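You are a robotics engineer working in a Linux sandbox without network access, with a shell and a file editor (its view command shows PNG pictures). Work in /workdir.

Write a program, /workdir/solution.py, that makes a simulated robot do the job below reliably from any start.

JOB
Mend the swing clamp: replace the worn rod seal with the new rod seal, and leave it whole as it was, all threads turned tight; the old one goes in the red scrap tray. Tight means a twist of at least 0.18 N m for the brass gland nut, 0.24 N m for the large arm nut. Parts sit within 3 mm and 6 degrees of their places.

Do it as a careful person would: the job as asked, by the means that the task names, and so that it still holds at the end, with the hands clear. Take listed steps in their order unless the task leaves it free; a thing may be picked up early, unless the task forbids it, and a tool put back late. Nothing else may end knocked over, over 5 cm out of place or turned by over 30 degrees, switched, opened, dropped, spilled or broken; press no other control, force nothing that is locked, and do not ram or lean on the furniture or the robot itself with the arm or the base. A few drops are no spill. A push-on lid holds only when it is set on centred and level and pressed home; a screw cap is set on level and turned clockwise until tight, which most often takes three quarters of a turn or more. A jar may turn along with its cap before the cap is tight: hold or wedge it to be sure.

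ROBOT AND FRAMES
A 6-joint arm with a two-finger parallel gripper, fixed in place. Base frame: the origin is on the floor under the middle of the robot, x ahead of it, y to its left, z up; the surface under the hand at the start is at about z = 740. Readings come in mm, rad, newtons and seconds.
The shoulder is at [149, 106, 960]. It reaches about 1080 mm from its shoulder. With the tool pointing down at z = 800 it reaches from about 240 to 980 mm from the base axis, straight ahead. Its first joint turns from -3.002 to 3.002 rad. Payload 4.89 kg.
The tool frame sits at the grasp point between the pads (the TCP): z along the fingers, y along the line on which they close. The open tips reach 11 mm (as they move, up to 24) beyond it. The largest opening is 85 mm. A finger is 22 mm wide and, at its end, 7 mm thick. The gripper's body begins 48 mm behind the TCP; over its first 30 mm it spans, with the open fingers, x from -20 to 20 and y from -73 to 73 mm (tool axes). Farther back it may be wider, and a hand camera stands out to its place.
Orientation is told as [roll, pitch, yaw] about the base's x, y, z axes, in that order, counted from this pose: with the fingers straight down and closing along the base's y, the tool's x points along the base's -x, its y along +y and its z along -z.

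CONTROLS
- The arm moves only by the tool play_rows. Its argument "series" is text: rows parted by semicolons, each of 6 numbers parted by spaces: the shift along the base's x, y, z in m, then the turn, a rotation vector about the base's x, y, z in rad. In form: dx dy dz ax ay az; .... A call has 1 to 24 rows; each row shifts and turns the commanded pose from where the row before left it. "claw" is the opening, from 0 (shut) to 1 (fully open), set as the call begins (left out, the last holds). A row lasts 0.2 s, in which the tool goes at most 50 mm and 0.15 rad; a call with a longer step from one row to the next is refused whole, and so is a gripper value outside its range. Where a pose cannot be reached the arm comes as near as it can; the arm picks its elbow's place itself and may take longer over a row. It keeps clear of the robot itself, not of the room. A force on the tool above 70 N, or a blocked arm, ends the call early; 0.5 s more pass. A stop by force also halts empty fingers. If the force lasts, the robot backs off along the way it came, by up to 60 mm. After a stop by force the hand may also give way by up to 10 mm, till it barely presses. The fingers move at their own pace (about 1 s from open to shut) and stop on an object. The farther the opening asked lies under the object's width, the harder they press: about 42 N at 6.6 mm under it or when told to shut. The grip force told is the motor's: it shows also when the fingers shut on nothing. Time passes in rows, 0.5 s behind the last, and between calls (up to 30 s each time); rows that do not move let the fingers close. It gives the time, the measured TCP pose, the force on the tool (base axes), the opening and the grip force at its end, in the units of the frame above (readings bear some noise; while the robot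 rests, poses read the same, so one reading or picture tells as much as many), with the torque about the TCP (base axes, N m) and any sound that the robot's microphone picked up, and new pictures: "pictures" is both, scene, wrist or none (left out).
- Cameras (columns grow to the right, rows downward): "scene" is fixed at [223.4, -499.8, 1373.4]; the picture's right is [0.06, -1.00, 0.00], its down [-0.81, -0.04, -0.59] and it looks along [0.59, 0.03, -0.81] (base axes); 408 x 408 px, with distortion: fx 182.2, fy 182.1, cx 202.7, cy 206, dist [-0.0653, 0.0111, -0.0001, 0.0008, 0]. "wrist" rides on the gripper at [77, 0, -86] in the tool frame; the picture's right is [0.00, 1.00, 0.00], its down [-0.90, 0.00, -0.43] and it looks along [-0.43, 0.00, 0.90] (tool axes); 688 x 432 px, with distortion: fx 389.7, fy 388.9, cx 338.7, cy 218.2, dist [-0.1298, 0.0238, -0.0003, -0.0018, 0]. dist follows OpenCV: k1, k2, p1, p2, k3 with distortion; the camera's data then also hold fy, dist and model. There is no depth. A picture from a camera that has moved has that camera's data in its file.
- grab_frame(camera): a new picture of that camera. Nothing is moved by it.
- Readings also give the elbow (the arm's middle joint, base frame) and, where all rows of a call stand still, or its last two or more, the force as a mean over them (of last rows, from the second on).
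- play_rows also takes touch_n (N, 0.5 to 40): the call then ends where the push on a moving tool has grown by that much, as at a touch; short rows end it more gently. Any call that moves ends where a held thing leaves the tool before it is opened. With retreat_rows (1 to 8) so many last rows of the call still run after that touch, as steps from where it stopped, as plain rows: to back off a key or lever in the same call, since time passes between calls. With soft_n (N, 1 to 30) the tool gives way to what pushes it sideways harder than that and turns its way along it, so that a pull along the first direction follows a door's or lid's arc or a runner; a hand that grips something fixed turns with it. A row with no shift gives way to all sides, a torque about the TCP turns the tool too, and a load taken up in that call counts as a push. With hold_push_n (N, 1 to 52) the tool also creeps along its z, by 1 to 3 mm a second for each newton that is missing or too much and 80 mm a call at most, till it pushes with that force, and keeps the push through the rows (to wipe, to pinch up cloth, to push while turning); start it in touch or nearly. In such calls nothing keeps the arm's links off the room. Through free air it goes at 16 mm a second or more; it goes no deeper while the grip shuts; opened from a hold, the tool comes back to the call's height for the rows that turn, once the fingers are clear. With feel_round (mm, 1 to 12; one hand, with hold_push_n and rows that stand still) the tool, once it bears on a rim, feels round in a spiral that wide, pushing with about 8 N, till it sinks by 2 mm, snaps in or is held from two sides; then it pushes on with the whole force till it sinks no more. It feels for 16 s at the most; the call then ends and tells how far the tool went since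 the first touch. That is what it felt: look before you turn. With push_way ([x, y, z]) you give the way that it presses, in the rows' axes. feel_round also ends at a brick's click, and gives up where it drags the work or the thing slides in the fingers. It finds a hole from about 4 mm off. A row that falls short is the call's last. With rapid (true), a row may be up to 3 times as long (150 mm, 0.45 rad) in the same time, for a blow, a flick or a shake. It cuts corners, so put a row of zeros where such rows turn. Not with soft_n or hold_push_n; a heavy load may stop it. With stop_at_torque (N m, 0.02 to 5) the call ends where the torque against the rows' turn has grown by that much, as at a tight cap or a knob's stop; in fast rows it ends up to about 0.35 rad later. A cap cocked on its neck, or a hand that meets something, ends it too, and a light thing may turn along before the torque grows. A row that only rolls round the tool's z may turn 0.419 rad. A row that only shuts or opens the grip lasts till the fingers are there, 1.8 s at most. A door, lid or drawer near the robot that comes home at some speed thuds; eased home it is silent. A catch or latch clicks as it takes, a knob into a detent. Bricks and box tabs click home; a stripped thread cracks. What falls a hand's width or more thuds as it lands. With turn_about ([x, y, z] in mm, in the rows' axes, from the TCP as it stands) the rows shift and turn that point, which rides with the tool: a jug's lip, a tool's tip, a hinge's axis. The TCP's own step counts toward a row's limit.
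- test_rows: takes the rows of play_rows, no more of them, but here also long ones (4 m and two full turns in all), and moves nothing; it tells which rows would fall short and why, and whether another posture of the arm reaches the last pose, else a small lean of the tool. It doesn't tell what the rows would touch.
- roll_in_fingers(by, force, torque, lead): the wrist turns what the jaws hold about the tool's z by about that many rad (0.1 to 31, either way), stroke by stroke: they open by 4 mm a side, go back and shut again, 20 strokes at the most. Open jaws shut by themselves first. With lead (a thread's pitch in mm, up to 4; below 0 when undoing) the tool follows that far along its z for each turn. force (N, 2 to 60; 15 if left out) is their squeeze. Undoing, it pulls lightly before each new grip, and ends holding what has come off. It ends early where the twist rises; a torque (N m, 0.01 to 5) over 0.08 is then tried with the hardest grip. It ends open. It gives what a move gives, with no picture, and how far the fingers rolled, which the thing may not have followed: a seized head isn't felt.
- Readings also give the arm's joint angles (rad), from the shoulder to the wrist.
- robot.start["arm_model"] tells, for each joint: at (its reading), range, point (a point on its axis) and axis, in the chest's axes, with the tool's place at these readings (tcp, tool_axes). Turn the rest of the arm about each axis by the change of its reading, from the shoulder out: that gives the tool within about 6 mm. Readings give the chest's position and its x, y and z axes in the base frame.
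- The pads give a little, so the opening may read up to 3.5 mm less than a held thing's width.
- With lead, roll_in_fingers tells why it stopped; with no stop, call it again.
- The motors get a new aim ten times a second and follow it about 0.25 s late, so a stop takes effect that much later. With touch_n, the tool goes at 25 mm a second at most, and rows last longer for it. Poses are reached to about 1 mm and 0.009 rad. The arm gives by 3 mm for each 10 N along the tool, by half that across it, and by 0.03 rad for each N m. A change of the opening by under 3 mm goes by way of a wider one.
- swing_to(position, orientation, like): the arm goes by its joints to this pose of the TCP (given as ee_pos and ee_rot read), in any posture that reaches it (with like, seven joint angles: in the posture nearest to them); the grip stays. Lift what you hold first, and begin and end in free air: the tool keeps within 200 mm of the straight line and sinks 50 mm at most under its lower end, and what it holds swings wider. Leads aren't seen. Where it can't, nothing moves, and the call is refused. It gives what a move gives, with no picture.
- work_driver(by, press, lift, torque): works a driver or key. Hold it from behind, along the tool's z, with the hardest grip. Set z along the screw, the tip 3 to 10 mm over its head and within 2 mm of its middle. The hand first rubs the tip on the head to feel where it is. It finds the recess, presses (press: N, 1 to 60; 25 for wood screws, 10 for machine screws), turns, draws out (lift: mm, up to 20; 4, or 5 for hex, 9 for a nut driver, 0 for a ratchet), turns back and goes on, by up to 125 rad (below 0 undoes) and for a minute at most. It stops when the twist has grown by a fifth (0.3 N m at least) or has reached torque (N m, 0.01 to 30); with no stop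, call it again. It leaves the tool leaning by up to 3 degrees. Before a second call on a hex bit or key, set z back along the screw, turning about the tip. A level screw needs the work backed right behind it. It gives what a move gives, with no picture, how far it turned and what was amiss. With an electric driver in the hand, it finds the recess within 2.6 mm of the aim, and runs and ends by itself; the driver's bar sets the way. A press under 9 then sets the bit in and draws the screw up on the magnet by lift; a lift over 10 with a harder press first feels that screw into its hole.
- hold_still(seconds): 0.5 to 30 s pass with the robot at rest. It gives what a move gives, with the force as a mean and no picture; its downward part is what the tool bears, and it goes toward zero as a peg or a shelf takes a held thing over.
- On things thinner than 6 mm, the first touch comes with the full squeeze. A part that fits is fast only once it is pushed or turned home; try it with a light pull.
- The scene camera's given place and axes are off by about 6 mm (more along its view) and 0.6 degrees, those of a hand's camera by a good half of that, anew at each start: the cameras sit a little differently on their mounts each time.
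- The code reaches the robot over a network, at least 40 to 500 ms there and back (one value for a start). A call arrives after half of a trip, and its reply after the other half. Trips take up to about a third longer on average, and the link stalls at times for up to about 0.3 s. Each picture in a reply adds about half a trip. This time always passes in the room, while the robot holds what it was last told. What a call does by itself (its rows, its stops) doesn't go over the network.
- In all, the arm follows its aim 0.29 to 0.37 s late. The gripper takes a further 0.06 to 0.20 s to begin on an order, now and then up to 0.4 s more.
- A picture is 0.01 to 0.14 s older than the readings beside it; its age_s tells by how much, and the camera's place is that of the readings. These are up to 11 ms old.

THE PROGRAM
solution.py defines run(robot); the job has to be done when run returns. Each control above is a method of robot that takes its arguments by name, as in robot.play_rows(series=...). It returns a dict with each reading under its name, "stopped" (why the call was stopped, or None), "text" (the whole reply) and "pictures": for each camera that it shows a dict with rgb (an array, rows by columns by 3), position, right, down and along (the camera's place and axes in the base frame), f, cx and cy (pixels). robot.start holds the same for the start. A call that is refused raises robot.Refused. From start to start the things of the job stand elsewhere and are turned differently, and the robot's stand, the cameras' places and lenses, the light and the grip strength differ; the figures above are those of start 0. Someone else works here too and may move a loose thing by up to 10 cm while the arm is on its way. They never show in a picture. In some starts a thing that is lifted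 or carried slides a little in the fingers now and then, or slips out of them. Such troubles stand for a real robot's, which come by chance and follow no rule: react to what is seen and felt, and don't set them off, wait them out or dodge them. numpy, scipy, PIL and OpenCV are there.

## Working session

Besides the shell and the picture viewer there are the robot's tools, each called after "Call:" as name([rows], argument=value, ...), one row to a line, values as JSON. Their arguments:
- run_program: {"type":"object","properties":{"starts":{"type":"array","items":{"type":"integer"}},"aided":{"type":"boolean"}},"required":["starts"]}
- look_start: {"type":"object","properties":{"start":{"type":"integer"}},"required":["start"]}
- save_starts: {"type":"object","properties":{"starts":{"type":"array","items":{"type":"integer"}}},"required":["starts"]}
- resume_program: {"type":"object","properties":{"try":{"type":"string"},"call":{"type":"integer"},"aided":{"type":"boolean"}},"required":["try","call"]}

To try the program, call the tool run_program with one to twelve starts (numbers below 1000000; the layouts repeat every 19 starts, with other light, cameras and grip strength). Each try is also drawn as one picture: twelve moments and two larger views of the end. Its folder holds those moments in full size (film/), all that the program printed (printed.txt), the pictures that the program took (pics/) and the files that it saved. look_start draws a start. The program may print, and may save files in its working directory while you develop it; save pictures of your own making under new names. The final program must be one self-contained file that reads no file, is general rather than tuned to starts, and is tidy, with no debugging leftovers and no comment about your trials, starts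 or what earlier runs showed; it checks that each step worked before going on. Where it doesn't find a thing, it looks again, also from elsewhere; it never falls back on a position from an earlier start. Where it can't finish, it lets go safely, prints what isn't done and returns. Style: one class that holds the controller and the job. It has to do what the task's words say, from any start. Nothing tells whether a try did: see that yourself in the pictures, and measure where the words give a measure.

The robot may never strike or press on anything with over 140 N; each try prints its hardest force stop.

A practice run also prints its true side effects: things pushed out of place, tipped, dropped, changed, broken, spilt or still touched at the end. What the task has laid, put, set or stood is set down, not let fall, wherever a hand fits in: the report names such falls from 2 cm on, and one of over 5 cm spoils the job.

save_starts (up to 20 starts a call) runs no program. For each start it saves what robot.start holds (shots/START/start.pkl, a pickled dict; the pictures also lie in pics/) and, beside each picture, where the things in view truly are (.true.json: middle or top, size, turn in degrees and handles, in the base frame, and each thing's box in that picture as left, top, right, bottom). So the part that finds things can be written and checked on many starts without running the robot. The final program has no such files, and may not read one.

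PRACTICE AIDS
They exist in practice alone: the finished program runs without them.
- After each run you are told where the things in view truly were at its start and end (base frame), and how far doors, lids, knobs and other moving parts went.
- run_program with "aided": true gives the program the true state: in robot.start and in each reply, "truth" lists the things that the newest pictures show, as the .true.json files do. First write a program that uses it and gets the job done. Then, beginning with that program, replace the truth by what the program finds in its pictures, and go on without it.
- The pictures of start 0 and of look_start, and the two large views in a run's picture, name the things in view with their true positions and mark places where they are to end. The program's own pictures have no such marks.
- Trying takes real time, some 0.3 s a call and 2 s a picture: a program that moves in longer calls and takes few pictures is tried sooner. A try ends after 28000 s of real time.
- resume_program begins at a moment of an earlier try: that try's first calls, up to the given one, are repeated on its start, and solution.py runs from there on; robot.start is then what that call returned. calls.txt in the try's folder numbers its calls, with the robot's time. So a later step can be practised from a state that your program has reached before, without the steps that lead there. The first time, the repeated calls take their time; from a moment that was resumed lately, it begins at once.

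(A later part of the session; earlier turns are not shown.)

View /workdir/pics/m.png

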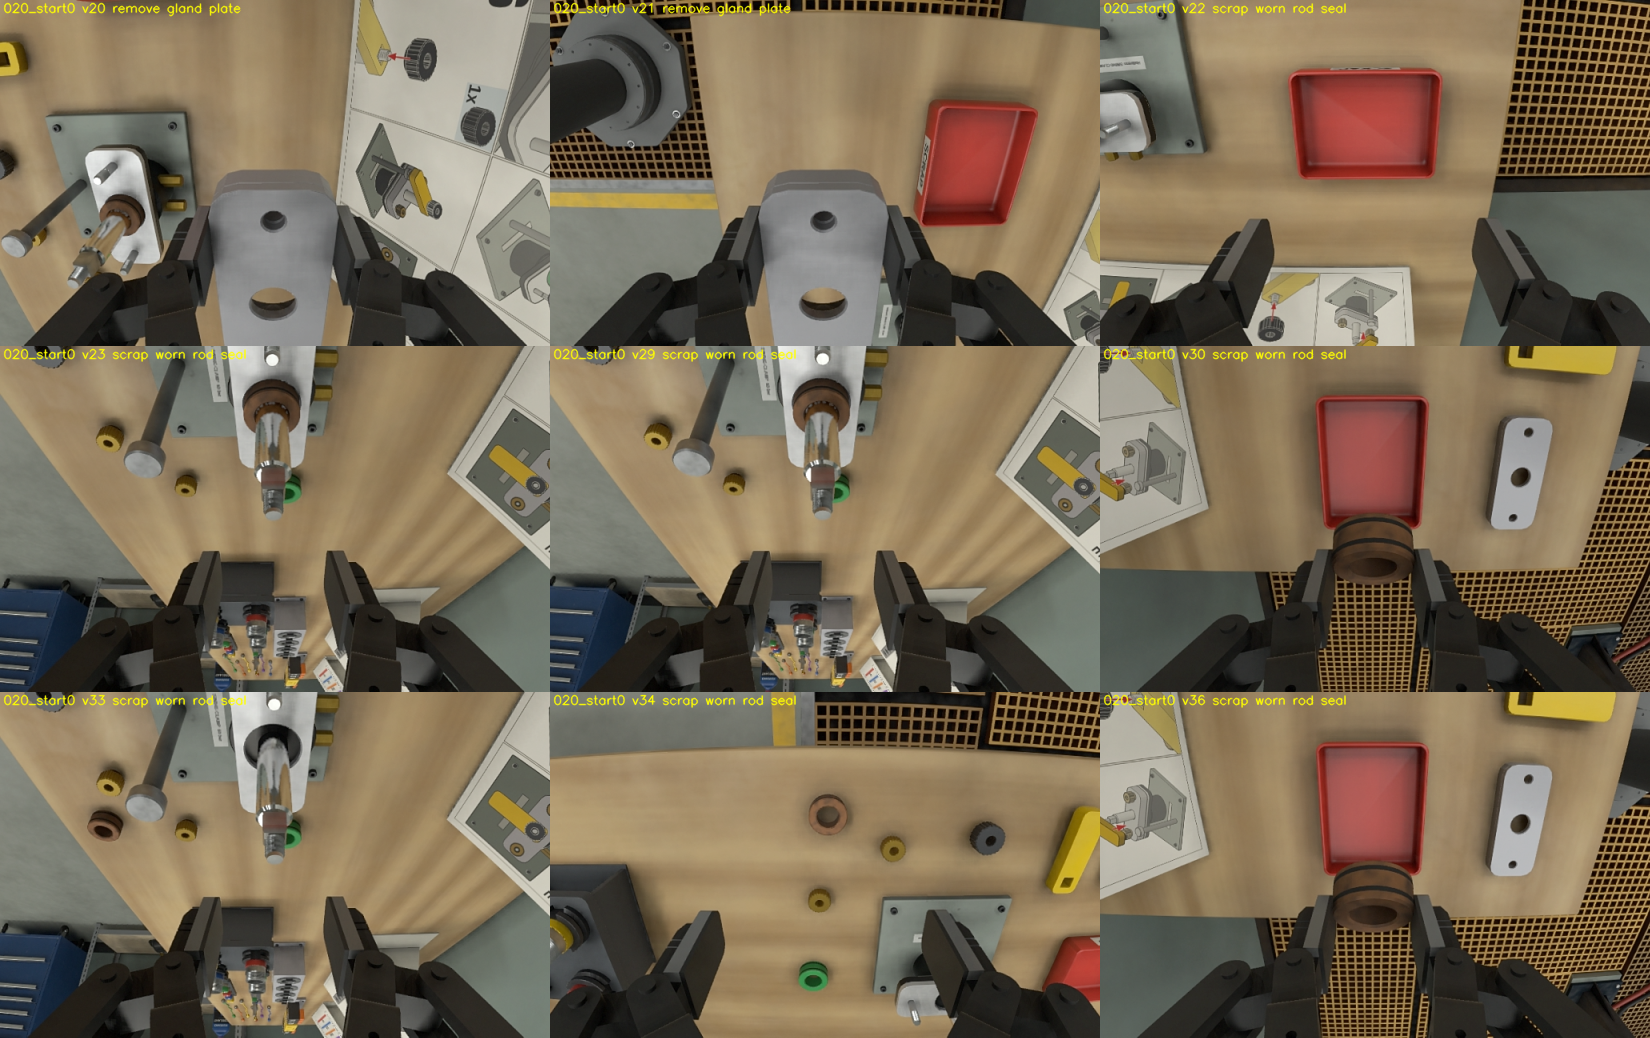

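View /workdir/pics/m2.png

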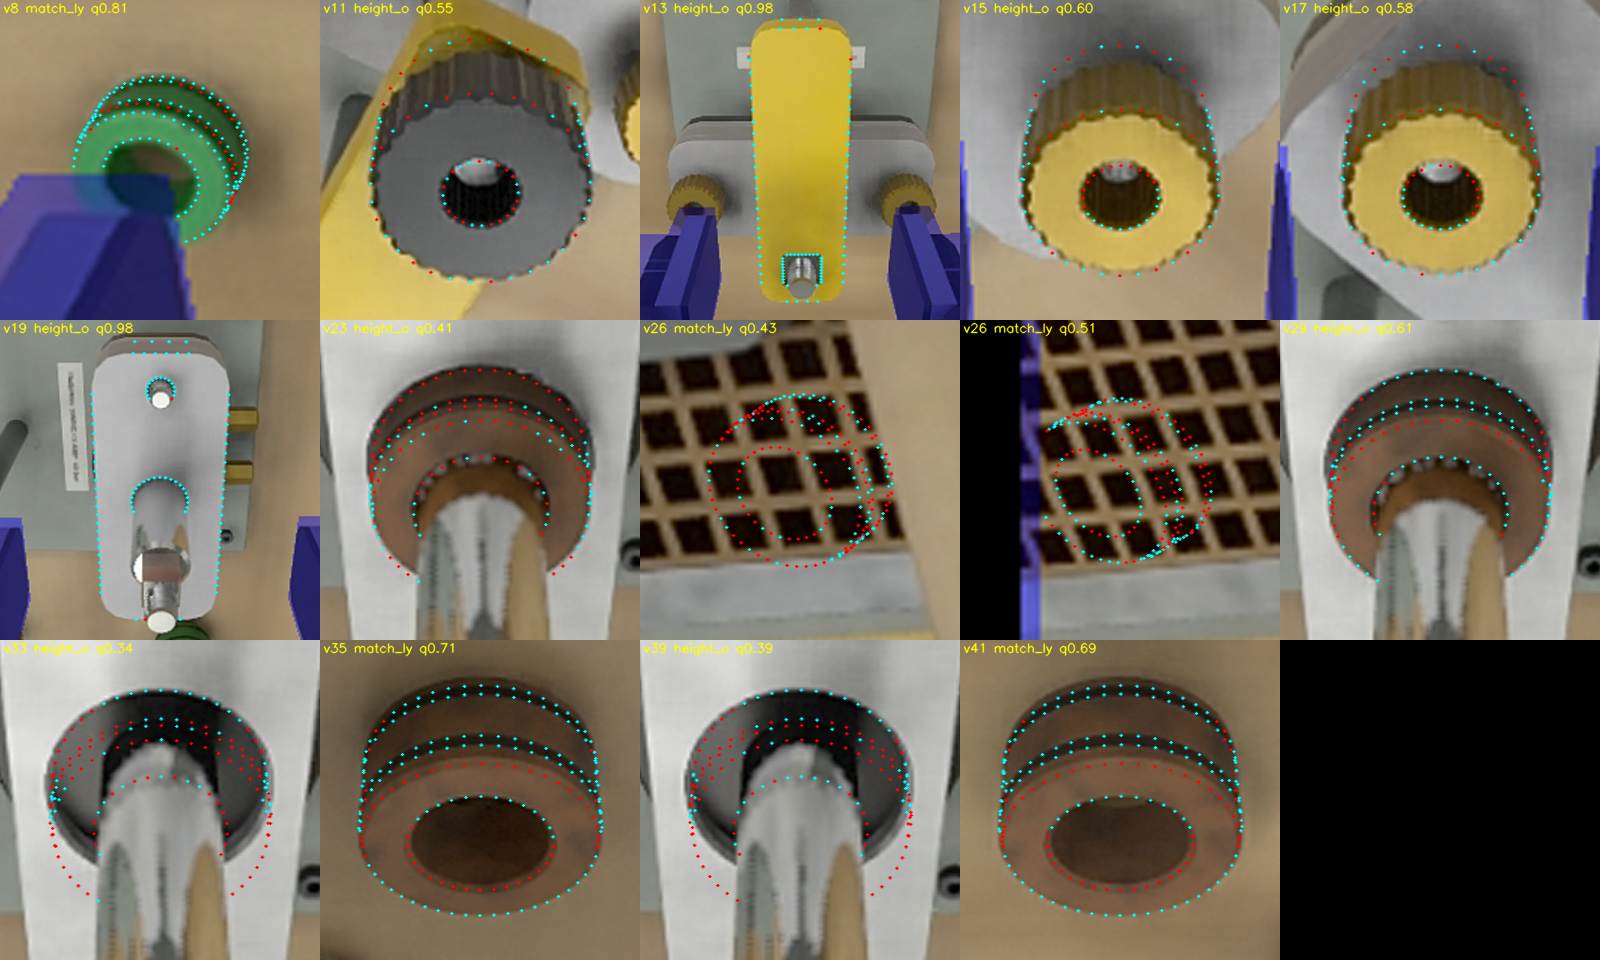

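```bash
cd /workdir; ls; ls runs | tail -5; wc -l dev/*.py; sed -n 1,330p dev/main.py
```

```text
dev
pics
runs
shots
solution.py
start0
018_start7
018_start8
018_start9
019_start9
020_start0
    64 dev/base.py
    18 dev/col.py
    29 dev/collect.py
    10 dev/crop.py
    18 dev/e1.py
     2 dev/e10.py
    37 dev/e11.py
    34 dev/e12.py
    20 dev/e13.py
    32 dev/e14.py
    14 dev/e2.py
    22 dev/e3.py
    34 dev/e4.py
    23 dev/e5.py
    34 dev/e6.py
    19 dev/e7.py
    26 dev/e8.py
    32 dev/e9.py
    29 dev/geo.py
    97 dev/geofit.py
   116 dev/geofit2.py
   123 dev/geofit3.py
    34 dev/kin.py
  1129 dev/main.py
    12 dev/mont.py
    47 dev/off.py
     7 dev/show.py
     9 dev/showfit.py
     8 dev/t1.py
     8 dev/t2.py
    17 dev/t3.py
    46 dev/wrap.py
  2150 total
"""Mends the swing clamp: takes it apart, swaps the rod seal and builds it up again.

Lengths are in mm, angles in rad, and poses are 4 x 4 matrices. The hand frame sits at the
grasp point, with z pointing away from the fingertips and the camera on its -x side. The
clamp frame sits on the table under the rod, with the clamp arm pointing along its -x.
"""
from itertools import product
from types import SimpleNamespace

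import cv2
import numpy as np
from numpy.linalg import inv, norm
from scipy.spatial.transform import Rotation

QUARTER = np.pi / 2
TURN = 2 * np.pi


# ---------------------------------------------------------------------------- geometry

def frame(position=(0, 0, 0), yaw=0.0, pitch=0.0, roll=0.0):
    pose = np.eye(4)
    pose[:3, :3] = Rotation.from_euler('xyz', [roll, pitch, yaw]).as_matrix()
    pose[:3, 3] = position
    return pose


def angles(pose):
    """Roll, pitch and yaw of a pose."""
    return Rotation.from_matrix(pose[:3, :3]).as_euler('xyz')


def raised(pose, height):
    return frame((0, 0, height)) @ pose


def swung(pose, pivot, rotation):
    """The pose turned about a point by a rotation vector."""
    turn = np.eye(4)
    turn[:3, :3] = Rotation.from_rotvec(rotation).as_matrix()
    return frame(pivot) @ turn @ frame(-np.asarray(pivot)) @ pose


def nudged(pose, axes, steps):
    """The pose moved by shifts and rotation vectors (..., 6) that are given in these axes."""
    steps = np.asarray(steps, float)
    turns = Rotation.from_rotvec(steps[..., 3:] @ axes.T).as_matrix()
    poses = np.broadcast_to(pose, steps.shape[:-1] + (4, 4)).copy()
    poses[..., :3, :3] = turns @ pose[:3, :3]
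    poses[..., :3, 3] += steps[..., :3] @ axes.T
    return poses


def difference(goal, start):
    """Shift and rotation vector, in base axes, that lead from one pose to another."""
    turn = Rotation.from_matrix(goal[:3, :3] @ start[:3, :3].T).as_rotvec()
    return np.r_[goal[:3, 3] - start[:3, 3], turn]


def between(start, goal, step, turn):
    """Poses from start to goal; the yaw never wraps, so the wrist keeps within its range."""
    ends = [np.r_[pose[:3, 3], angles(pose)[::-1]] for pose in (start, goal)]
    span = ends[1] - ends[0]
    count = max(1, int(np.ceil(max(norm(span[:3]) / step, np.abs(span[3:]).sum() / turn))))
    return [frame(at[:3], *at[3:]) for at in np.linspace(*ends, count + 1)[1:]]


def place(pose, points):
    """Points taken from the frame of a pose, or of each in a stack of poses, to its parent."""
    if pose.ndim == 2:
        return np.asarray(points, float) @ pose[:3, :3].T + pose[:3, 3]
    return points @ pose[:, :3, :3].transpose(0, 2, 1) + pose[:, None, :3, 3]


def plan_distance(solid, x, y):
    """Signed distance from the rounded rectangle that is the ground plan of a solid."""
    middle_x, middle_y, half_x, half_y, corner = solid[:5]
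    out_x = np.abs(x - middle_x) - half_x + corner
    out_y = np.abs(y - middle_y) - half_y + corner
    outside = np.hypot(np.maximum(out_x, 0), np.maximum(out_y, 0))
    return outside + np.minimum(np.maximum(out_x, out_y), 0) - corner


def solid_distance(solid, points):
    height = np.maximum(points[..., 2] - solid[6], solid[5] - points[..., 2])
    sideways = plan_distance(solid, points[..., 0], points[..., 1])
    return np.hypot(np.maximum(sideways, 0), np.maximum(height, 0))


def is_hidden(points, eye, solids):
    """Which points lie behind one of the solids as seen from the eye."""
    hidden = np.zeros(len(points), bool)
    rays = eye - points
    for solid in solids:
        levels = (np.array([solid[5] + 0.3, solid[6] - 1.2]) - points[:, 2:]) / rays[:, 2:]
        enter, leave = np.maximum(levels.min(1), 0), np.minimum(levels.max(1), 1)
        along = np.linspace(enter, leave, 16)
        depth = plan_distance(solid, points[:, 0] + along * rays[:, 0],
                              points[:, 1] + along * rays[:, 1])
        hidden |= (leave > enter) & (depth.min(0) < -0.6)
    return hidden


def drum(x, y, radius, bottom, top):
    """A round solid. A solid is (x, y, half x, half y, corner radius, bottom, top)."""
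    return x, y, radius, radius, radius, bottom, top


def ring(x, y, radius, z, count=32):
    """A round edge: rows of a point and its tangent."""
    around = np.arange(count) * TURN / count
    cos, sin, ones = np.cos(around), np.sin(around), np.ones(count)
    return np.c_[x + radius * cos, y + radius * sin, z * ones, -sin, cos, 0 * ones]


def border(x, y, half_x, half_y, corner, z, step=4.0):
    """The straight edges of a rounded rectangle: rows of a point and its tangent."""
    def ticks(half):
        return np.linspace(-half, half, int(2 * half / step) + 2)
    rows = [(x + at, y + side * half_y, z, 1, 0, 0)
            for side in (-1, 1) for at in ticks(half_x - corner)]
    rows += [(x + side * half_x, y + at, z, 0, 1, 0)
             for side in (-1, 1) for at in ticks(half_y - corner)]
    return np.array(rows, float)


def flanks(solid, eye, count=6):
    """The two upright outlines of a drum as seen from the eye."""
    x, y, radius, _, _, bottom, top = solid
    towards = np.arctan2(eye[1] - y, eye[0] - x)
    aside = np.arccos(min(1.0, radius / np.hypot(eye[0] - x, eye[1] - y)))
    return np.array([(x + radius * np.cos(angle), y + radius * np.sin(angle), z, 0, 0, 1)
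                     for angle in (towards - aside, towards + aside)
                     for z in np.linspace(bottom + 2, top - 2, count)])


def shape(solids, edges=(), drums=()):
    """Solids hide and obstruct; edges and the flanks of the drums are looked for in pictures."""
    return SimpleNamespace(solids=list(solids), drums=list(drums),
                           edges=np.vstack([np.zeros((0, 6)), *edges]))


def patches_of(colour, x, half_x, half_y, z):
    """Weighted colour patches that respond to a blot of this size with nothing like it around.

    A patch is (colour, weight, x, y, half x, half y, z).
    """
    near, far = (half_x + 6) * (half_y + 6), (half_x + 16) * (half_y + 16)
    return [(colour, 1.0, x, 0, 0.9 * half_x, 0.9 * half_y, z),
            (colour, near / (far - near), x, 0, half_x + 6, half_y + 6, z),
            (colour, -far / (far - near), x, 0, half_x + 16, half_y + 16, z)]


# ---------------------------------------------------------------------------- the things

STUD_Y = 46.0
POST = drum(-72, 0, 6, 14, 108)
BODY = shape(
    [(-22.7, 0, 72, 74.5, 2, 0, 10), drum(0, 0, 30, 10, 54), (0, 0, 24.5, 59.5, 12, 54, 66),
     (40, 0, 14, 22, 0, 20, 36), POST, drum(-72, 0, 11, 108, 120), drum(0, 0, 10, 66, 127),
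     (0, 0, 6, 6, 1, 127, 141), drum(0, 0, 5, 141, 154),
     drum(0, STUD_Y, 4, 66, 93.5), drum(0, -STUD_Y, 4, 66, 93.5)],
    [border(-22.7, 0, 71.9, 74.5, 5, 9.7), border(-43, 0, 6.1, 35.1, 2, 10)], [POST])
SEAL = shape(
    [drum(0, 0, 18, 0, 18)],
    [ring(0, 0, 18, z, 48) for z in (2.5, 4.3, 12.6, 14.4)]
    + [ring(0, 0, 17.4, 17.4, 48), ring(0, 0, 10.8, 17.3)], [drum(0, 0, 18, 0, 18)])
PLATE = shape(
    [(0, 0, 25, 60, 12, 0, 18)],
    [border(0, 0, 24.7, 59.7, 15, 17.7), border(0, 0, 24.7, 59.7, 15, 0.5, 8),
     ring(0, 0, 11.1, 18), ring(0, STUD_Y, 5, 18, 20), ring(0, -STUD_Y, 5, 18, 20)])
ARM = shape(
    [(-35, 0, 50, 15, 8, 0, 16)],
    [border(-35, 0, 49.7, 14.7, 9, 15.6), border(-35, 0, 49.7, 14.7, 9, 0.5, 8),
     border(0, 0, 6.8, 6.8, 1.5, 16, 1.5)])
GLAND_NUT = shape(
    [drum(0, 0, 11.8, 0, 18)],
    [ring(0, 0, 11.6, 17.5), ring(0, 0, 11.6, 0.5), ring(0, 0, 4.45, 18, 24)],
    [drum(0, 0, 11.8, 0, 18)])
ARM_NUT = shape(
    [drum(0, 0, 15.8, 0, 20)],
    [ring(0, 0, 15.6, 19.5), ring(0, 0, 15.6, 0.5), ring(0, 0, 5.33, 20, 24)],
    [drum(0, 0, 15.8, 0, 20)])
TRAY = shape([(side * 49, 0, 2, 65, 0, 0, 30) for side in (-1, 1)]
             + [(0, side * 64, 50, 2, 0, 0, 30) for side in (-1, 1)])
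TRAY_FLOOR = 4.0
TRAY_PATCHES = patches_of('red', 0, 50, 65, 20)
CLAMP_PATCHES = patches_of('yellow', -35, 50, 15, 140) + [
    ('dark', 0.3, 0, 0, 10, 10, 160), ('wood', 0.4, -125, 0, 15, 70, 0),
    ('grey', 0.3, -65, 50, 22, 18, 10), ('grey', 0.3, -65, -50, 22, 18, 10)]

TABLE_GUESS = 740.0     # the table's height until it has been measured
TRANSIT = 202.0         # the grasp point travels this high over the table, clear of the clamp
YAW_RANGE = (-2.8, 2.1)
THREAD_TURNS = 6.0
MAP_CELL, MAP_HALF = 4.0, 440.0
EDGE_CONTRAST = 0.015
ATTEMPTS = 5


class ClampMender:
    """The controller of arm, gripper and cameras, and the job that is done with them."""

    def __init__(self, robot):
        self.robot = robot
        self.state = robot.start
        self.aim = self.hand
        self.setbacks = (RuntimeError, robot.Refused)
        self.nominal_mount = inv(self.hand) @ self.given_camera(robot.start['pictures']['wrist'])
        self.mount = self.nominal_mount
        self.table = TABLE_GUESS
        self.clamp = self.tray = self.held = self.in_hand = None
        self.free = np.zeros((int(2 * MAP_HALF / MAP_CELL) + 1,) * 2, np.uint8)

        sideways = (-QUARTER, QUARTER)
        nut_holds = [frame((0, 0, 27), yaw) for yaw in sideways]
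        seal_holds = [frame(yaw=yaw) @ frame((-7, 0, 33.6), pitch=-np.pi / 6) for yaw in sideways]
        self.arm_nut = self.part(
            'large arm nut', ARM_NUT, 'dark', (0, 0, 143), [frame((0, 0, 27), -0.3)],
            width=(28, 33.5), opening=45, hover=30, lead=1.5, stroke=3 * QUARTER, twist=0.24)
        self.gland_nuts = [self.part(
            'brass gland nut', GLAND_NUT, 'brass', (0, side * STUD_Y, 84), nut_holds,
            width=(20.5, 25.5), opening=34, hover=23, lead=1.25, stroke=QUARTER, twist=0.18)
            for side in (1, -1)]
        self.arm = self.part(
            'clamp arm', ARM, 'yellow', (0, 0, 127),
            [frame((-35, 0, 25), yaw) for yaw in (0, np.pi)], width=(28, 32.5), opening=46,
            hover=48, round=False, rest=frame((0, 0, 1.3), pitch=0.09))
        self.plate = self.part(
            'gland plate', PLATE, 'steel', (0, 0, 66),
            [frame(yaw=yaw) @ frame((-35, 0, 23.5)) for yaw in sideways],
            width=(47.5, 52.5), opening=62, hover=102, round=False)
        self.worn_seal, self.new_seal = [self.part(
            name, SEAL, colour, (0, 0, 60), seal_holds, width=(32, 38), opening=46, hover=106)
            for name, colour in (('worn rod seal', 'brown'), ('new rod seal', 'green'))]
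        self.stack = [self.plate, *self.gland_nuts, self.arm, self.arm_nut]
        self.parts = [self.worn_seal, self.new_seal, *self.stack]

    @staticmethod
    def part(name, form, colour, seat, holds, **details):
        """A part of the clamp.

        seat: its place in the clamp frame; holds: hand poses, in its frame, that fit in there;
        width: what the grip may read on it; hover: how far above its seat it is free;
        rest: how it lies on the table; lead, stroke and twist: for nuts only.
        """
        x, _, half_x, half_y, _, _, top = form.solids[0]
        known = dict(name=name, shape=form, colour=colour, seat=frame(seat), holds=holds,
                     patches=patches_of(colour, x, half_x, half_y, top / 2),
                     round=True, rest=frame(), lead=None, pose=None)
        return SimpleNamespace(**{**known, **details})

    # ------------------------------------------------------------------------ moving

    @property
    def hand(self):
        return frame(self.state['ee_pos'], *self.state['ee_rot'][::-1])

    @property
    def width(self):
        return self.state['grip_width']

    @property
    def pull(self):
        """The downward force on the tool."""
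        return -self.state.get('mean force', self.state['wrist_force'])[2]

    def series(self, poses):
        rows = [difference(goal, start) for start, goal in zip([self.aim, *poses], poses)]
        return '; '.join(' '.join(f'{value:.7f}' for value in np.r_[row[:3] / 1000, row[3:]])
                         for row in rows)

    def follow(self, poses, opening=None, **options):
        """Plays one row for each pose. Tells whether the hand got to the last without a stop."""
        if opening is not None:
            options['claw'] = min(1.0, opening / 85)
        for first in range(0, len(poses), 24):
            start, some = self.aim, poses[first:first + 24]
            self.state = self.robot.play_rows(series=self.series(some), **options)
            self.aim = some[-1]
            stopped = self.state['stopped']
            if stopped and 'touch_n' in options:
                way = difference(self.aim, start)[:3]
                short = difference(self.hand, self.aim)[:3] @ way / max(way @ way, 1e-9)
                self.aim = frame(way * short) @ self.aim
            elif stopped or 'hold_push_n' in options:
                self.aim = self.hand
            if self.held and self.width < self.held.width[0] - 4:
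                lost, self.held = self.held, None
                lost.pose = self.hand @ self.in_hand
                raise RuntimeError(f'the {lost.name} slipped out of the fingers')
            if stopped:
                return False
        return True

    def move(self, goal, step=40.0, rest=0, **options):
        return self.follow(between(self.aim, goal, step, 0.14) + [goal] * rest, **options)

    def feel_to(self, goal, force=4.0, step=4.0):
        """Moves slowly until the goal or a touch. Returns how far above the goal it ended."""
        self.move(goal, step, touch_n=force)
        return self.hand[2, 3] - goal[2, 3]

    def settle(self):
        """Takes out what is left between the aim and the measured pose."""
        goal = self.aim
        for _ in range(3):
            error = difference(goal, self.hand)
            if norm(error[:3]) < 1.0 and norm(error[3:]) < 0.007:
                return
            self.aim = self.hand
            if not self.move(goal, rest=2):
                raise RuntimeError('the hand is blocked')

    def outward(self, pose):
        """The level direction from the robot to a pose."""
        way = (pose[:3, 3] - self.robot.start['arm_model']['point'][0]) * [1, 1, 0]
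        return way / norm(way)

    def can_reach(self, pose):
        if not YAW_RANGE[0] <= angles(pose)[2] <= YAW_RANGE[1]:
            return False
        beyond = frame(3 * self.outward(pose)) @ pose
        reply = self.robot.test_rows(series=self.series(between(self.aim, beyond, 500, 1.0)))
        return 'would fall short' not in reply

    def within_reach(self, pose, pivot=None):
        """The pose, leaned towards the robot about the pivot as far as its reach asks for."""
        pivot = pose[:3, 3] if pivot is None else pivot
        for lean in (0.0, 0.12, 0.25, 0.4, 0.55):
```

```bash
cd /workdir; sed -n 330,700p dev/main.py
```

```text
        for lean in (0.0, 0.12, 0.25, 0.4, 0.55):
            leaned = swung(pose, pivot, lean * np.cross(self.outward(pose), [0, 0, 1]))
            if self.can_reach(leaned):
                return leaned
        raise RuntimeError('a place is out of reach')

    def overhead(self, pose):
        """The way point at travelling height over a pose; none if it is high enough itself."""
        missing = self.table + TRANSIT - pose[2, 3]
        return [self.within_reach(raised(pose, missing))] if missing > 12 else []

    def travel(self, goal, opening=None):
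        """Goes up, across and down to a goal in free air."""
        way = [goal]
        if norm(difference(goal, self.aim)[[0, 1, 3, 4, 5]] * [1, 1, 60, 60, 60]) > 12:
            way = self.overhead(self.aim) + self.overhead(goal) + way
        for point in way:
            last = point is goal
            if not self.move(point, 25 if last else 40, rest=2 * last, opening=opening):
                raise RuntimeError('the hand was stopped on its way')
        self.settle()

    def spin(self, axis, angle, lead=0.0, step=0.13):
        """Poses that screw the hand about the upright axis through a point."""
        turns = np.linspace(0, angle, int(np.ceil(abs(angle) / step)) + 1)[1:]
        return [raised(swung(self.aim, axis, (0, 0, turn)), lead * turn / TURN) for turn in turns]

    def grip(self, part):
        self.follow([self.aim], opening=0)
        if not part.width[0] <= self.width <= part.width[1]:
            self.follow([self.aim], opening=part.opening)
            raise RuntimeError(f'the fingers did not close on the {part.name}')

    def take(self, part):
        """Notes that the part, which is gripped, goes with the hand from now on."""
        self.held, self.in_hand, part.pose = part, inv(self.hand) @ part.pose, None

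    def release(self):
        part, self.held = self.held, None
        part.pose = self.hand @ self.in_hand
        self.follow([self.aim], opening=part.opening)

    def lift(self, height):
        """Draws the hand straight up, giving way where what it holds binds."""
        top = self.aim[2, 3] + height
        for _ in range(4):
            if self.move(raised(self.aim, top - self.aim[2, 3]), 5, touch_n=15):
                return
            self.aim = self.hand
        raise RuntimeError('the hand cannot be drawn up')

    # ------------------------------------------------------------------------ pictures

    @staticmethod
    def given_camera(picture):
        axes = np.array([picture['right'], picture['down'], picture['along']]).T
        pose = frame(picture['position'])
        pose[:3, :3] = Rotation.from_matrix(axes).as_matrix()
        return pose

    @staticmethod
    def colour_masks(rgb):
        """Colour classes, judged against the wood of the table so that a cast cancels out."""
        level = np.log(cv2.GaussianBlur(rgb.astype(np.float32), (0, 0), 0.9) + 6)
        tones = np.dstack([np.diff(level, axis=2), level[..., 1]])
        woody = (np.abs(tones[..., 0] + 0.21) < 0.14) & (np.abs(tones[..., 1] + 0.36) < 0.2)
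        woody &= tones[..., 2] > 4
        wood = np.median(tones[woody], axis=0) if woody.sum() > 500 else [-0.2, -0.35, 4.9]
        green, blue, light = np.moveaxis(tones - wood, 2, 0)
        grey = (blue > 0.16) & (np.abs(green - 0.19) < 0.16)
        masks = dict(
            wood=(np.abs(green) < 0.1) & (np.abs(blue) < 0.14) & (light > -1.1),
            grey=grey, steel=grey & (light > -0.85), dark=(blue > 0.12) & (light < -0.55),
            yellow=(blue < -0.7) & (np.abs(green) < 0.3), green=green > 0.36, red=green < -0.6,
            brass=(blue < -0.18) & (np.abs(green) < 0.3),
            brown=(np.abs(green + 0.3) < 0.22) & (light < -0.25))
        return {name: mask.astype(np.float32) for name, mask in masks.items()}

    def read(self, picture, hand=None):
        """A picture prepared for searching. The hand's camera rides on its calibrated mount."""
        rgb = np.asarray(picture['rgb'])
        view = SimpleNamespace(
            hand=hand, camera=self.given_camera(picture) if hand is None else hand @ self.mount,
            focus=np.array([picture['f'], picture.get('fy', picture['f'])]),
            middle=np.array([picture['cx'], picture['cy']]), dist=picture.get('dist', [0] * 5),
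            shade=cv2.GaussianBlur(np.sqrt(rgb.astype(np.float32) / 255), (0, 0), 0.6),
            colours=self.colour_masks(rgb), clear=np.zeros(rgb.shape[:2], np.float32))
        view.clear[4:-4, 4:-4] = 1
        if hand is not None:
            self.blank(view, view.clear, self.finger_solids(self.width), hand)
            for mask in view.colours.values():
                mask *= view.clear
        return view

    def look(self):
        """Takes a picture with the hand's camera and notes where the table is free."""
        self.follow([self.aim], pictures='wrist')
        picture = self.state['pictures']['wrist']
        hand = self.given_camera(picture) @ inv(self.nominal_mount)
        hand[:3, 3] = self.state['ee_pos']
        view = self.read(picture, hand)
        if self.clamp is not None:
            self.update_map(view)
        return view

    def look_at(self, target, distance, yaw=0.0, lean=0.0):
        """Looks at a point from travelling height or above, over the fingertips."""
        pose = frame(yaw=np.clip((yaw + np.pi) % TURN - np.pi, -2.6, 1.9), pitch=-lean)
        ray = pose[:3, :3] @ [np.sin(0.27), 0, -np.cos(0.27)]
        pose[:3, 3] = target - distance * ray - pose[:3, :3] @ self.mount[:3, 3]
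        pose = self.within_reach(pose, target)
        self.travel(raised(pose, max(0.0, self.table + TRANSIT - pose[2, 3])), opening=85)
        return self.look()

    @staticmethod
    def project(view, points, camera=None):
        camera = view.camera if camera is None else camera
        local = (points - camera[:3, 3]) @ camera[:3, :3]
        depth = np.maximum(local[..., 2], 1.0)
        x, y = np.clip(local[..., 0] / depth, -2, 2), np.clip(local[..., 1] / depth, -2, 2)
        k1, k2, p1, p2, k3 = view.dist
        square = x * x + y * y
        gain = 1 + square * (k1 + square * (k2 + square * k3))
        bent = np.stack([x * gain + 2 * p1 * x * y + p2 * (square + 2 * x * x),
                         y * gain + 2 * p2 * x * y + p1 * (square + 2 * y * y)], axis=-1)
        return view.middle + view.focus * bent

    @staticmethod
    def sample(image, pixels, method=cv2.INTER_LINEAR):
        grid = pixels.reshape(-1, pixels.shape[-2], 2).astype(np.float32)
        return cv2.remap(image, grid, None, method).reshape(pixels.shape[:-1] + image.shape[2:])

    @staticmethod
    def fingertip(opening):
        """How far the tips reach beyond the grasp point."""
        return np.interp(opening, [24, 36, 50, 65, 85], [24, 23.1, 20.8, 17.5, 11])

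    def finger_solids(self, opening):
        tip, gap = -self.fingertip(opening), opening / 2
        return [solid for side in (-1, 1) for solid in (
            (0, side * (gap + 4.5), 11.5, 4.5, 0, tip - 0.5, tip + 38),
            (0, side * (gap + 13), 14, 7, 0, tip + 16, tip + 38),
            (0, side * (gap + 40), 20, 37, 0, tip + 36, 48))]

    def blank(self, view, image, solids, pose, margin=0.0):
        """Sets to zero what the solids cover in an image."""
        for x, y, half_x, half_y, _, bottom, top in solids:
            corners = np.array(list(product((-1, 0, 1), repeat=3))) * (
                np.array([half_x, half_y, (top - bottom) / 2]) + margin)
            pixels = self.project(view, place(pose, corners + [x, y, (top + bottom) / 2]))
            cv2.fillConvexPoly(image, cv2.convexHull(np.round(pixels).astype(np.int32)), 0)

    def things(self, but=None):
        """Shape and pose of all that is known to stand on the table."""
        known = [(BODY, self.clamp), (TRAY, self.tray)]
        known += [(part.shape, part.pose) for part in self.parts if part is not but]
        return [(form, pose) for form, pose in known if pose is not None]

    def colour_peaks(self, view, patches, centre, radius, cell, yaws, count):
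        """The best matches of colour patches on the table: (score, pose), best first."""
        ticks = np.arange(-radius, radius + cell, cell)
        grid = np.stack(np.meshgrid(ticks, ticks, [0.0], indexing='ij'), axis=-1)[:, :, 0]
        peaks = []
        for yaw in yaws:
            origin, score = frame((*centre[:2], self.table), yaw), 0
            for colour, weight, x, y, half_x, half_y, z in patches:
                pixels = self.project(view, place(origin, grid + [x, y, z]))
                size = [2 * int(half / cell) + 1 for half in (half_y, half_x)]
                score = score + weight * cv2.blur(self.sample(view.colours[colour], pixels), size)
            for _ in range(count):
                best = np.unravel_index(np.argmax(score), score.shape)
                peaks.append((score[best], origin @ frame(grid[best])))
                score[norm(grid - grid[best], axis=2) < 20] = -np.inf
        kept = []
        for score, pose in sorted(peaks, key=lambda peak: -peak[0]):
            if all(norm(pose[:2, 3] - other[:2, 3]) > 20 for _, other in kept):
                kept.append((score, pose))
        return kept[:count]

    def visible_edges(self, view, form, pose, others):
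        """The edge points of a shape that show, with their pixels and normals in the picture."""
        eye = view.camera[:3, 3]
        edges = np.vstack([form.edges] + [flanks(solid, place(inv(pose), eye))
                                          for solid in form.drums])
        points = place(pose, edges[:, :3])
        pixels = self.project(view, points)
        along = self.project(view, place(pose, edges[:, :3] + 0.1 * edges[:, 3:])) - pixels
        normals = along[:, ::-1] * [-1, 1] / np.maximum(norm(along, axis=1, keepdims=True), 1e-9)
        shown = self.sample(view.clear, pixels) > 0.99
        for other, at in [(form, pose), *others]:
            shown &= ~is_hidden(place(inv(at), points), place(inv(at), eye), other.solids)
        return edges[shown, :3], pixels[shown], normals[shown]

    def scan(self, view, form, pose, others, axes, ranges):
        """Of the poses on a grid around this one, the one whose edges have most contrast."""
        points, _, normals = self.visible_edges(view, form, pose, others)
        if len(points) < 10:
            return pose
        soft = cv2.GaussianBlur(view.shade, (0, 0), 1.0)
        poses = nudged(pose, axes, list(product(*ranges)))
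        pixels = self.project(view, place(poses, points))
        contrast = norm(self.sample(soft, pixels + normals) - self.sample(soft, pixels - normals),
                        axis=2)
        return poses[np.argmax(np.sqrt(contrast).mean(axis=1))]

    def nearest_edges(self, view, pixels, normals, reach):
        """Along each normal, the offset of the best edge within reach, and its contrast."""
        offsets = np.arange(-reach - 1, reach + 1.01, 0.5)
        line = pixels[:, None] + offsets[:, None] * normals[:, None]
        aside = (normals[:, ::-1] * [-1, 1])[:, None]
        profile = np.mean([self.sample(view.shade, line + shift * aside, cv2.INTER_CUBIC)
                           for shift in (-1, 0, 1)], axis=0)
        slope = norm(profile[:, 2:] - profile[:, :-2], axis=2)
        before, here, after = slope[:, :-2], slope[:, 1:-1], slope[:, 2:]
        peaks = here * (here >= before) * (here >= after)
        best = np.arange(len(pixels)), np.argmax(peaks * np.exp(-(offsets[2:-2] / reach) ** 2), 1)
        fine = 0.25 * (before - after) / np.minimum(before - 2 * here + after, -1e-6)
        return offsets[2:-2][best[1]] + np.clip(fine[best], -0.5, 0.5), peaks[best]

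    def fit(self, views, form, pose, others, axes, spread, reaches=(3, 2.5, 2, 2)):
        """Fits the edges of a shape to pictures.

        spread says how far the pose may shift and turn in the given axes; six more values let
        the camera move on its mount. Returns the pose, the share of edge points that were
        found in place, and the change of the mount.
        """
        spread = np.r_[spread, np.zeros(12 - len(spread))]
        free, values, quality = np.flatnonzero(spread), np.zeros(12), 0.0
        cameras = [view.camera for view in views]

        def unpack(scaled):
            steps = scaled * spread
            return nudged(pose, axes, steps[:6]), nudged(np.eye(4), np.eye(3), steps[6:])

        def misfit(scaled):
            at, change = unpack(scaled)
            return np.concatenate([
                ((self.project(view, place(at, points), camera @ change) - found) * normals).sum(1)
                for view, camera, points, found, normals in matches])

        for reach in reaches:
            at, change = unpack(values)
            matches, shown = [], 0
            for view, camera in zip(views, cameras):
                view.camera = camera @ change
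                points, pixels, normals = self.visible_edges(view, form, at, others)
                if len(points):
                    offsets, contrast = self.nearest_edges(view, pixels, normals, reach)
                    good, shown = contrast > EDGE_CONTRAST, shown + len(points)
                    found = pixels + offsets[:, None] * normals
                    matches.append((view, camera, points[good], found[good], normals[good]))
            if sum(len(match[2]) for match in matches) < 15:
                return pose, 0.0, np.eye(4)
            error = left = misfit(values)
            slopes = np.array([(misfit(values + 0.01 * np.eye(12)[index]) - error) / 0.01
                               for index in free]).T
            for _ in range(12):
                weighted = slopes.T / (1 + (left / max(0.4, reach / 5)) ** 2)
                step = -np.linalg.solve(weighted @ slopes + np.eye(len(free)),
                                        weighted @ error + values[free])
                left = error + slopes @ step
            values[free] += step
            quality = np.sum(np.abs(left) < 0.8) / max(shown, 40)
        at, change = unpack(values)
        return at, quality, change

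    # ------------------------------------------------------------------------ finding things

    def find_clamp(self):
        """Finds the clamp, and calibrates the hand's camera on it from several sides."""
        solids, edges, drums = list(BODY.solids), [BODY.edges], list(BODY.drums)
        for part in self.stack:
            x, y, z = part.seat[:3, 3]
            offset = np.array([x, y, 0, 0, 0, z, z])
            solids += [solid + offset for solid in part.shape.solids]
            drums += [solid + offset for solid in part.shape.drums]
            edges.append(part.shape.edges + [x, y, z, 0, 0, 0])
        whole = shape(solids, edges, drums)
        yaws = np.arange(0, TURN, TURN / 36)
        scene = self.read(self.robot.start['pictures']['scene'])
        places = [pose[:2, 3] for _, pose in
                  self.colour_peaks(scene, CLAMP_PATCHES, (700, 0), 750, 6.0, yaws, 3)]
        places += list(product((750, 500), (0, -350, 350)))
        for x, y in places:
            try:
                view = self.look_at(np.array([x, y, self.table + 60]), 420)
            except RuntimeError:
                continue
            score, pose = self.colour_peaks(view, CLAMP_PATCHES, (x, y), 360, 3.0, yaws, 1)[0]
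            if score > 1.2 and self.calibrate(whole, view, pose):
                for part in (self.worn_seal, *self.stack):
                    part.pose = self.clamp @ part.seat
                return
        raise RuntimeError('the clamp was not found')

    def calibrate(self, whole, view, pose):
        shifts = np.arange(-9, 9.1, 1.5)
        pose = self.scan(view, whole, pose, [], np.eye(3), [
            shifts, shifts, (-10, 0, 10), [0], [0], np.arange(-0.12, 0.13, 0.03)])
        pose, quality, _ = self.fit([view], whole, pose, [], np.eye(3), (5, 5, 10, 0, 0, 0.05))
        if quality < 0.4:
            return False
        views = []
        for yaw, lean in ((0, 0.55), (-1.2, 0.3), (-2.3, 0), (0, 0), (1.0, 0.45), (1.8, 0)):
            views.append(self.look_at(place(pose, (-20, 0, 65)), 260, angles(pose)[2] + yaw, lean))
        pose, quality, change = self.fit(
            views, whole, pose, [], np.eye(3), (5, 5, 8, 0, 0, 0.03, 4, 4, 7, 0.01, 0.01, 0.01),
            reaches=(14, 12, 10, 8, 6, 5, 4, 3, 3, 2.5, 2, 2))
        if quality < 0.5:
            return False
        self.clamp, self.table, self.mount = pose, pose[2, 3], self.mount @ change
        return True

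    def survey(self):
        """Yields wide views of the table around the clamp."""
        ahead = self.outward(self.clamp)
        heading = np.arctan2(ahead[1], ahead[0]) / 4
        for x, y, yaw in ((-110, 0, 0), (-50, 150, -QUARTER), (-50, -150, QUARTER),
                          (-120, 230, 0), (-120, -230, 0), (90, 0, 0)):
            target = place(frame(self.clamp[:3, 3], heading), (x, y, 0))
            yield self.look_at(target, 410, heading + yaw)

    def update_map(self, view):
        """Marks the cells of the table that this view shows as bare wood or as taken."""
        known = view.clear.copy()
        self.blank(view, known, BODY.solids[1:], self.clamp, 3)
        if self.held:
            self.blank(view, known, self.held.shape.solids, view.hand @ self.in_hand, 7)
        ticks = np.arange(len(self.free)) * MAP_CELL - MAP_HALF
        cells = np.stack(np.meshgrid(ticks, ticks, [0.0], indexing='ij'), axis=-1)[:, :, 0]
        cells += self.clamp[:3, 3]
        pixels = self.project(view, cells)
        rays = view.camera[:3, 3] - cells
        seen = (self.sample(known, pixels) > 0.99) & (norm(rays, axis=2) < 1.5 * rays[..., 2])
        wood = cv2.medianBlur(view.colours['wood'], 3)
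        self.free[seen] = self.sample(wood, pixels)[seen] > 0.5

    def room(self, points):
        """How far the points are, in plan, from table that is not known to be bare."""
        distance = cv2.distanceTransform(self.free, cv2.DIST_L2, 5) * MAP_CELL
        cells = (points[..., :2] - self.clamp[:2, 3] + MAP_HALF) / MAP_CELL
        return self.sample(distance, cells[..., ::-1])

    def spot_tray(self, view, centre, radius):
        score, pose = self.colour_peaks(view, TRAY_PATCHES, centre, radius, 3.0,
                                        np.arange(-QUARTER, QUARTER, np.pi / 24), 1)[0]
        if score > 0.7:
            self.tray = pose
        return score > 0.7

    def match_lying(self, view, part, pose, spread):
        """Fits a part that lies within the spread of this pose. Returns quality and pose."""
        others, shifts = self.things(but=part), np.linspace(-spread, spread, 15)
        axes = frame(yaw=angles(pose)[2])[:3, :3]
        turns = [0] if part.round else np.linspace(-1, 1, 9) * spread / 60
        pose = self.scan(view, part.shape, pose, others, axes,
                         [shifts, shifts, [0], [0], [0], turns])
        pose, quality, _ = self.fit([view], part.shape, pose, others, axes,
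                                    (3, 3, 0.2, 0, 0, 0 if part.round else 0.05))
        return quality, pose

    def spot(self, view, part, centre, radius):
        """Looks in a view for a part that lies on the table; of two alike, for the nearer."""
        yaws = [0] if part.round else np.arange(0, np.pi, np.pi / 18)
        middle = frame((part.shape.solids[0][0], 0, 0))
        found = []
        for score, pose in self.colour_peaks(view, part.patches, centre, radius, 2.0, yaws, 3):
            if score < 0.25:
                break
            for turn in (0,) if part.round else (0, np.pi):
                guess = pose @ middle @ frame(yaw=turn) @ inv(middle) @ part.rest
```

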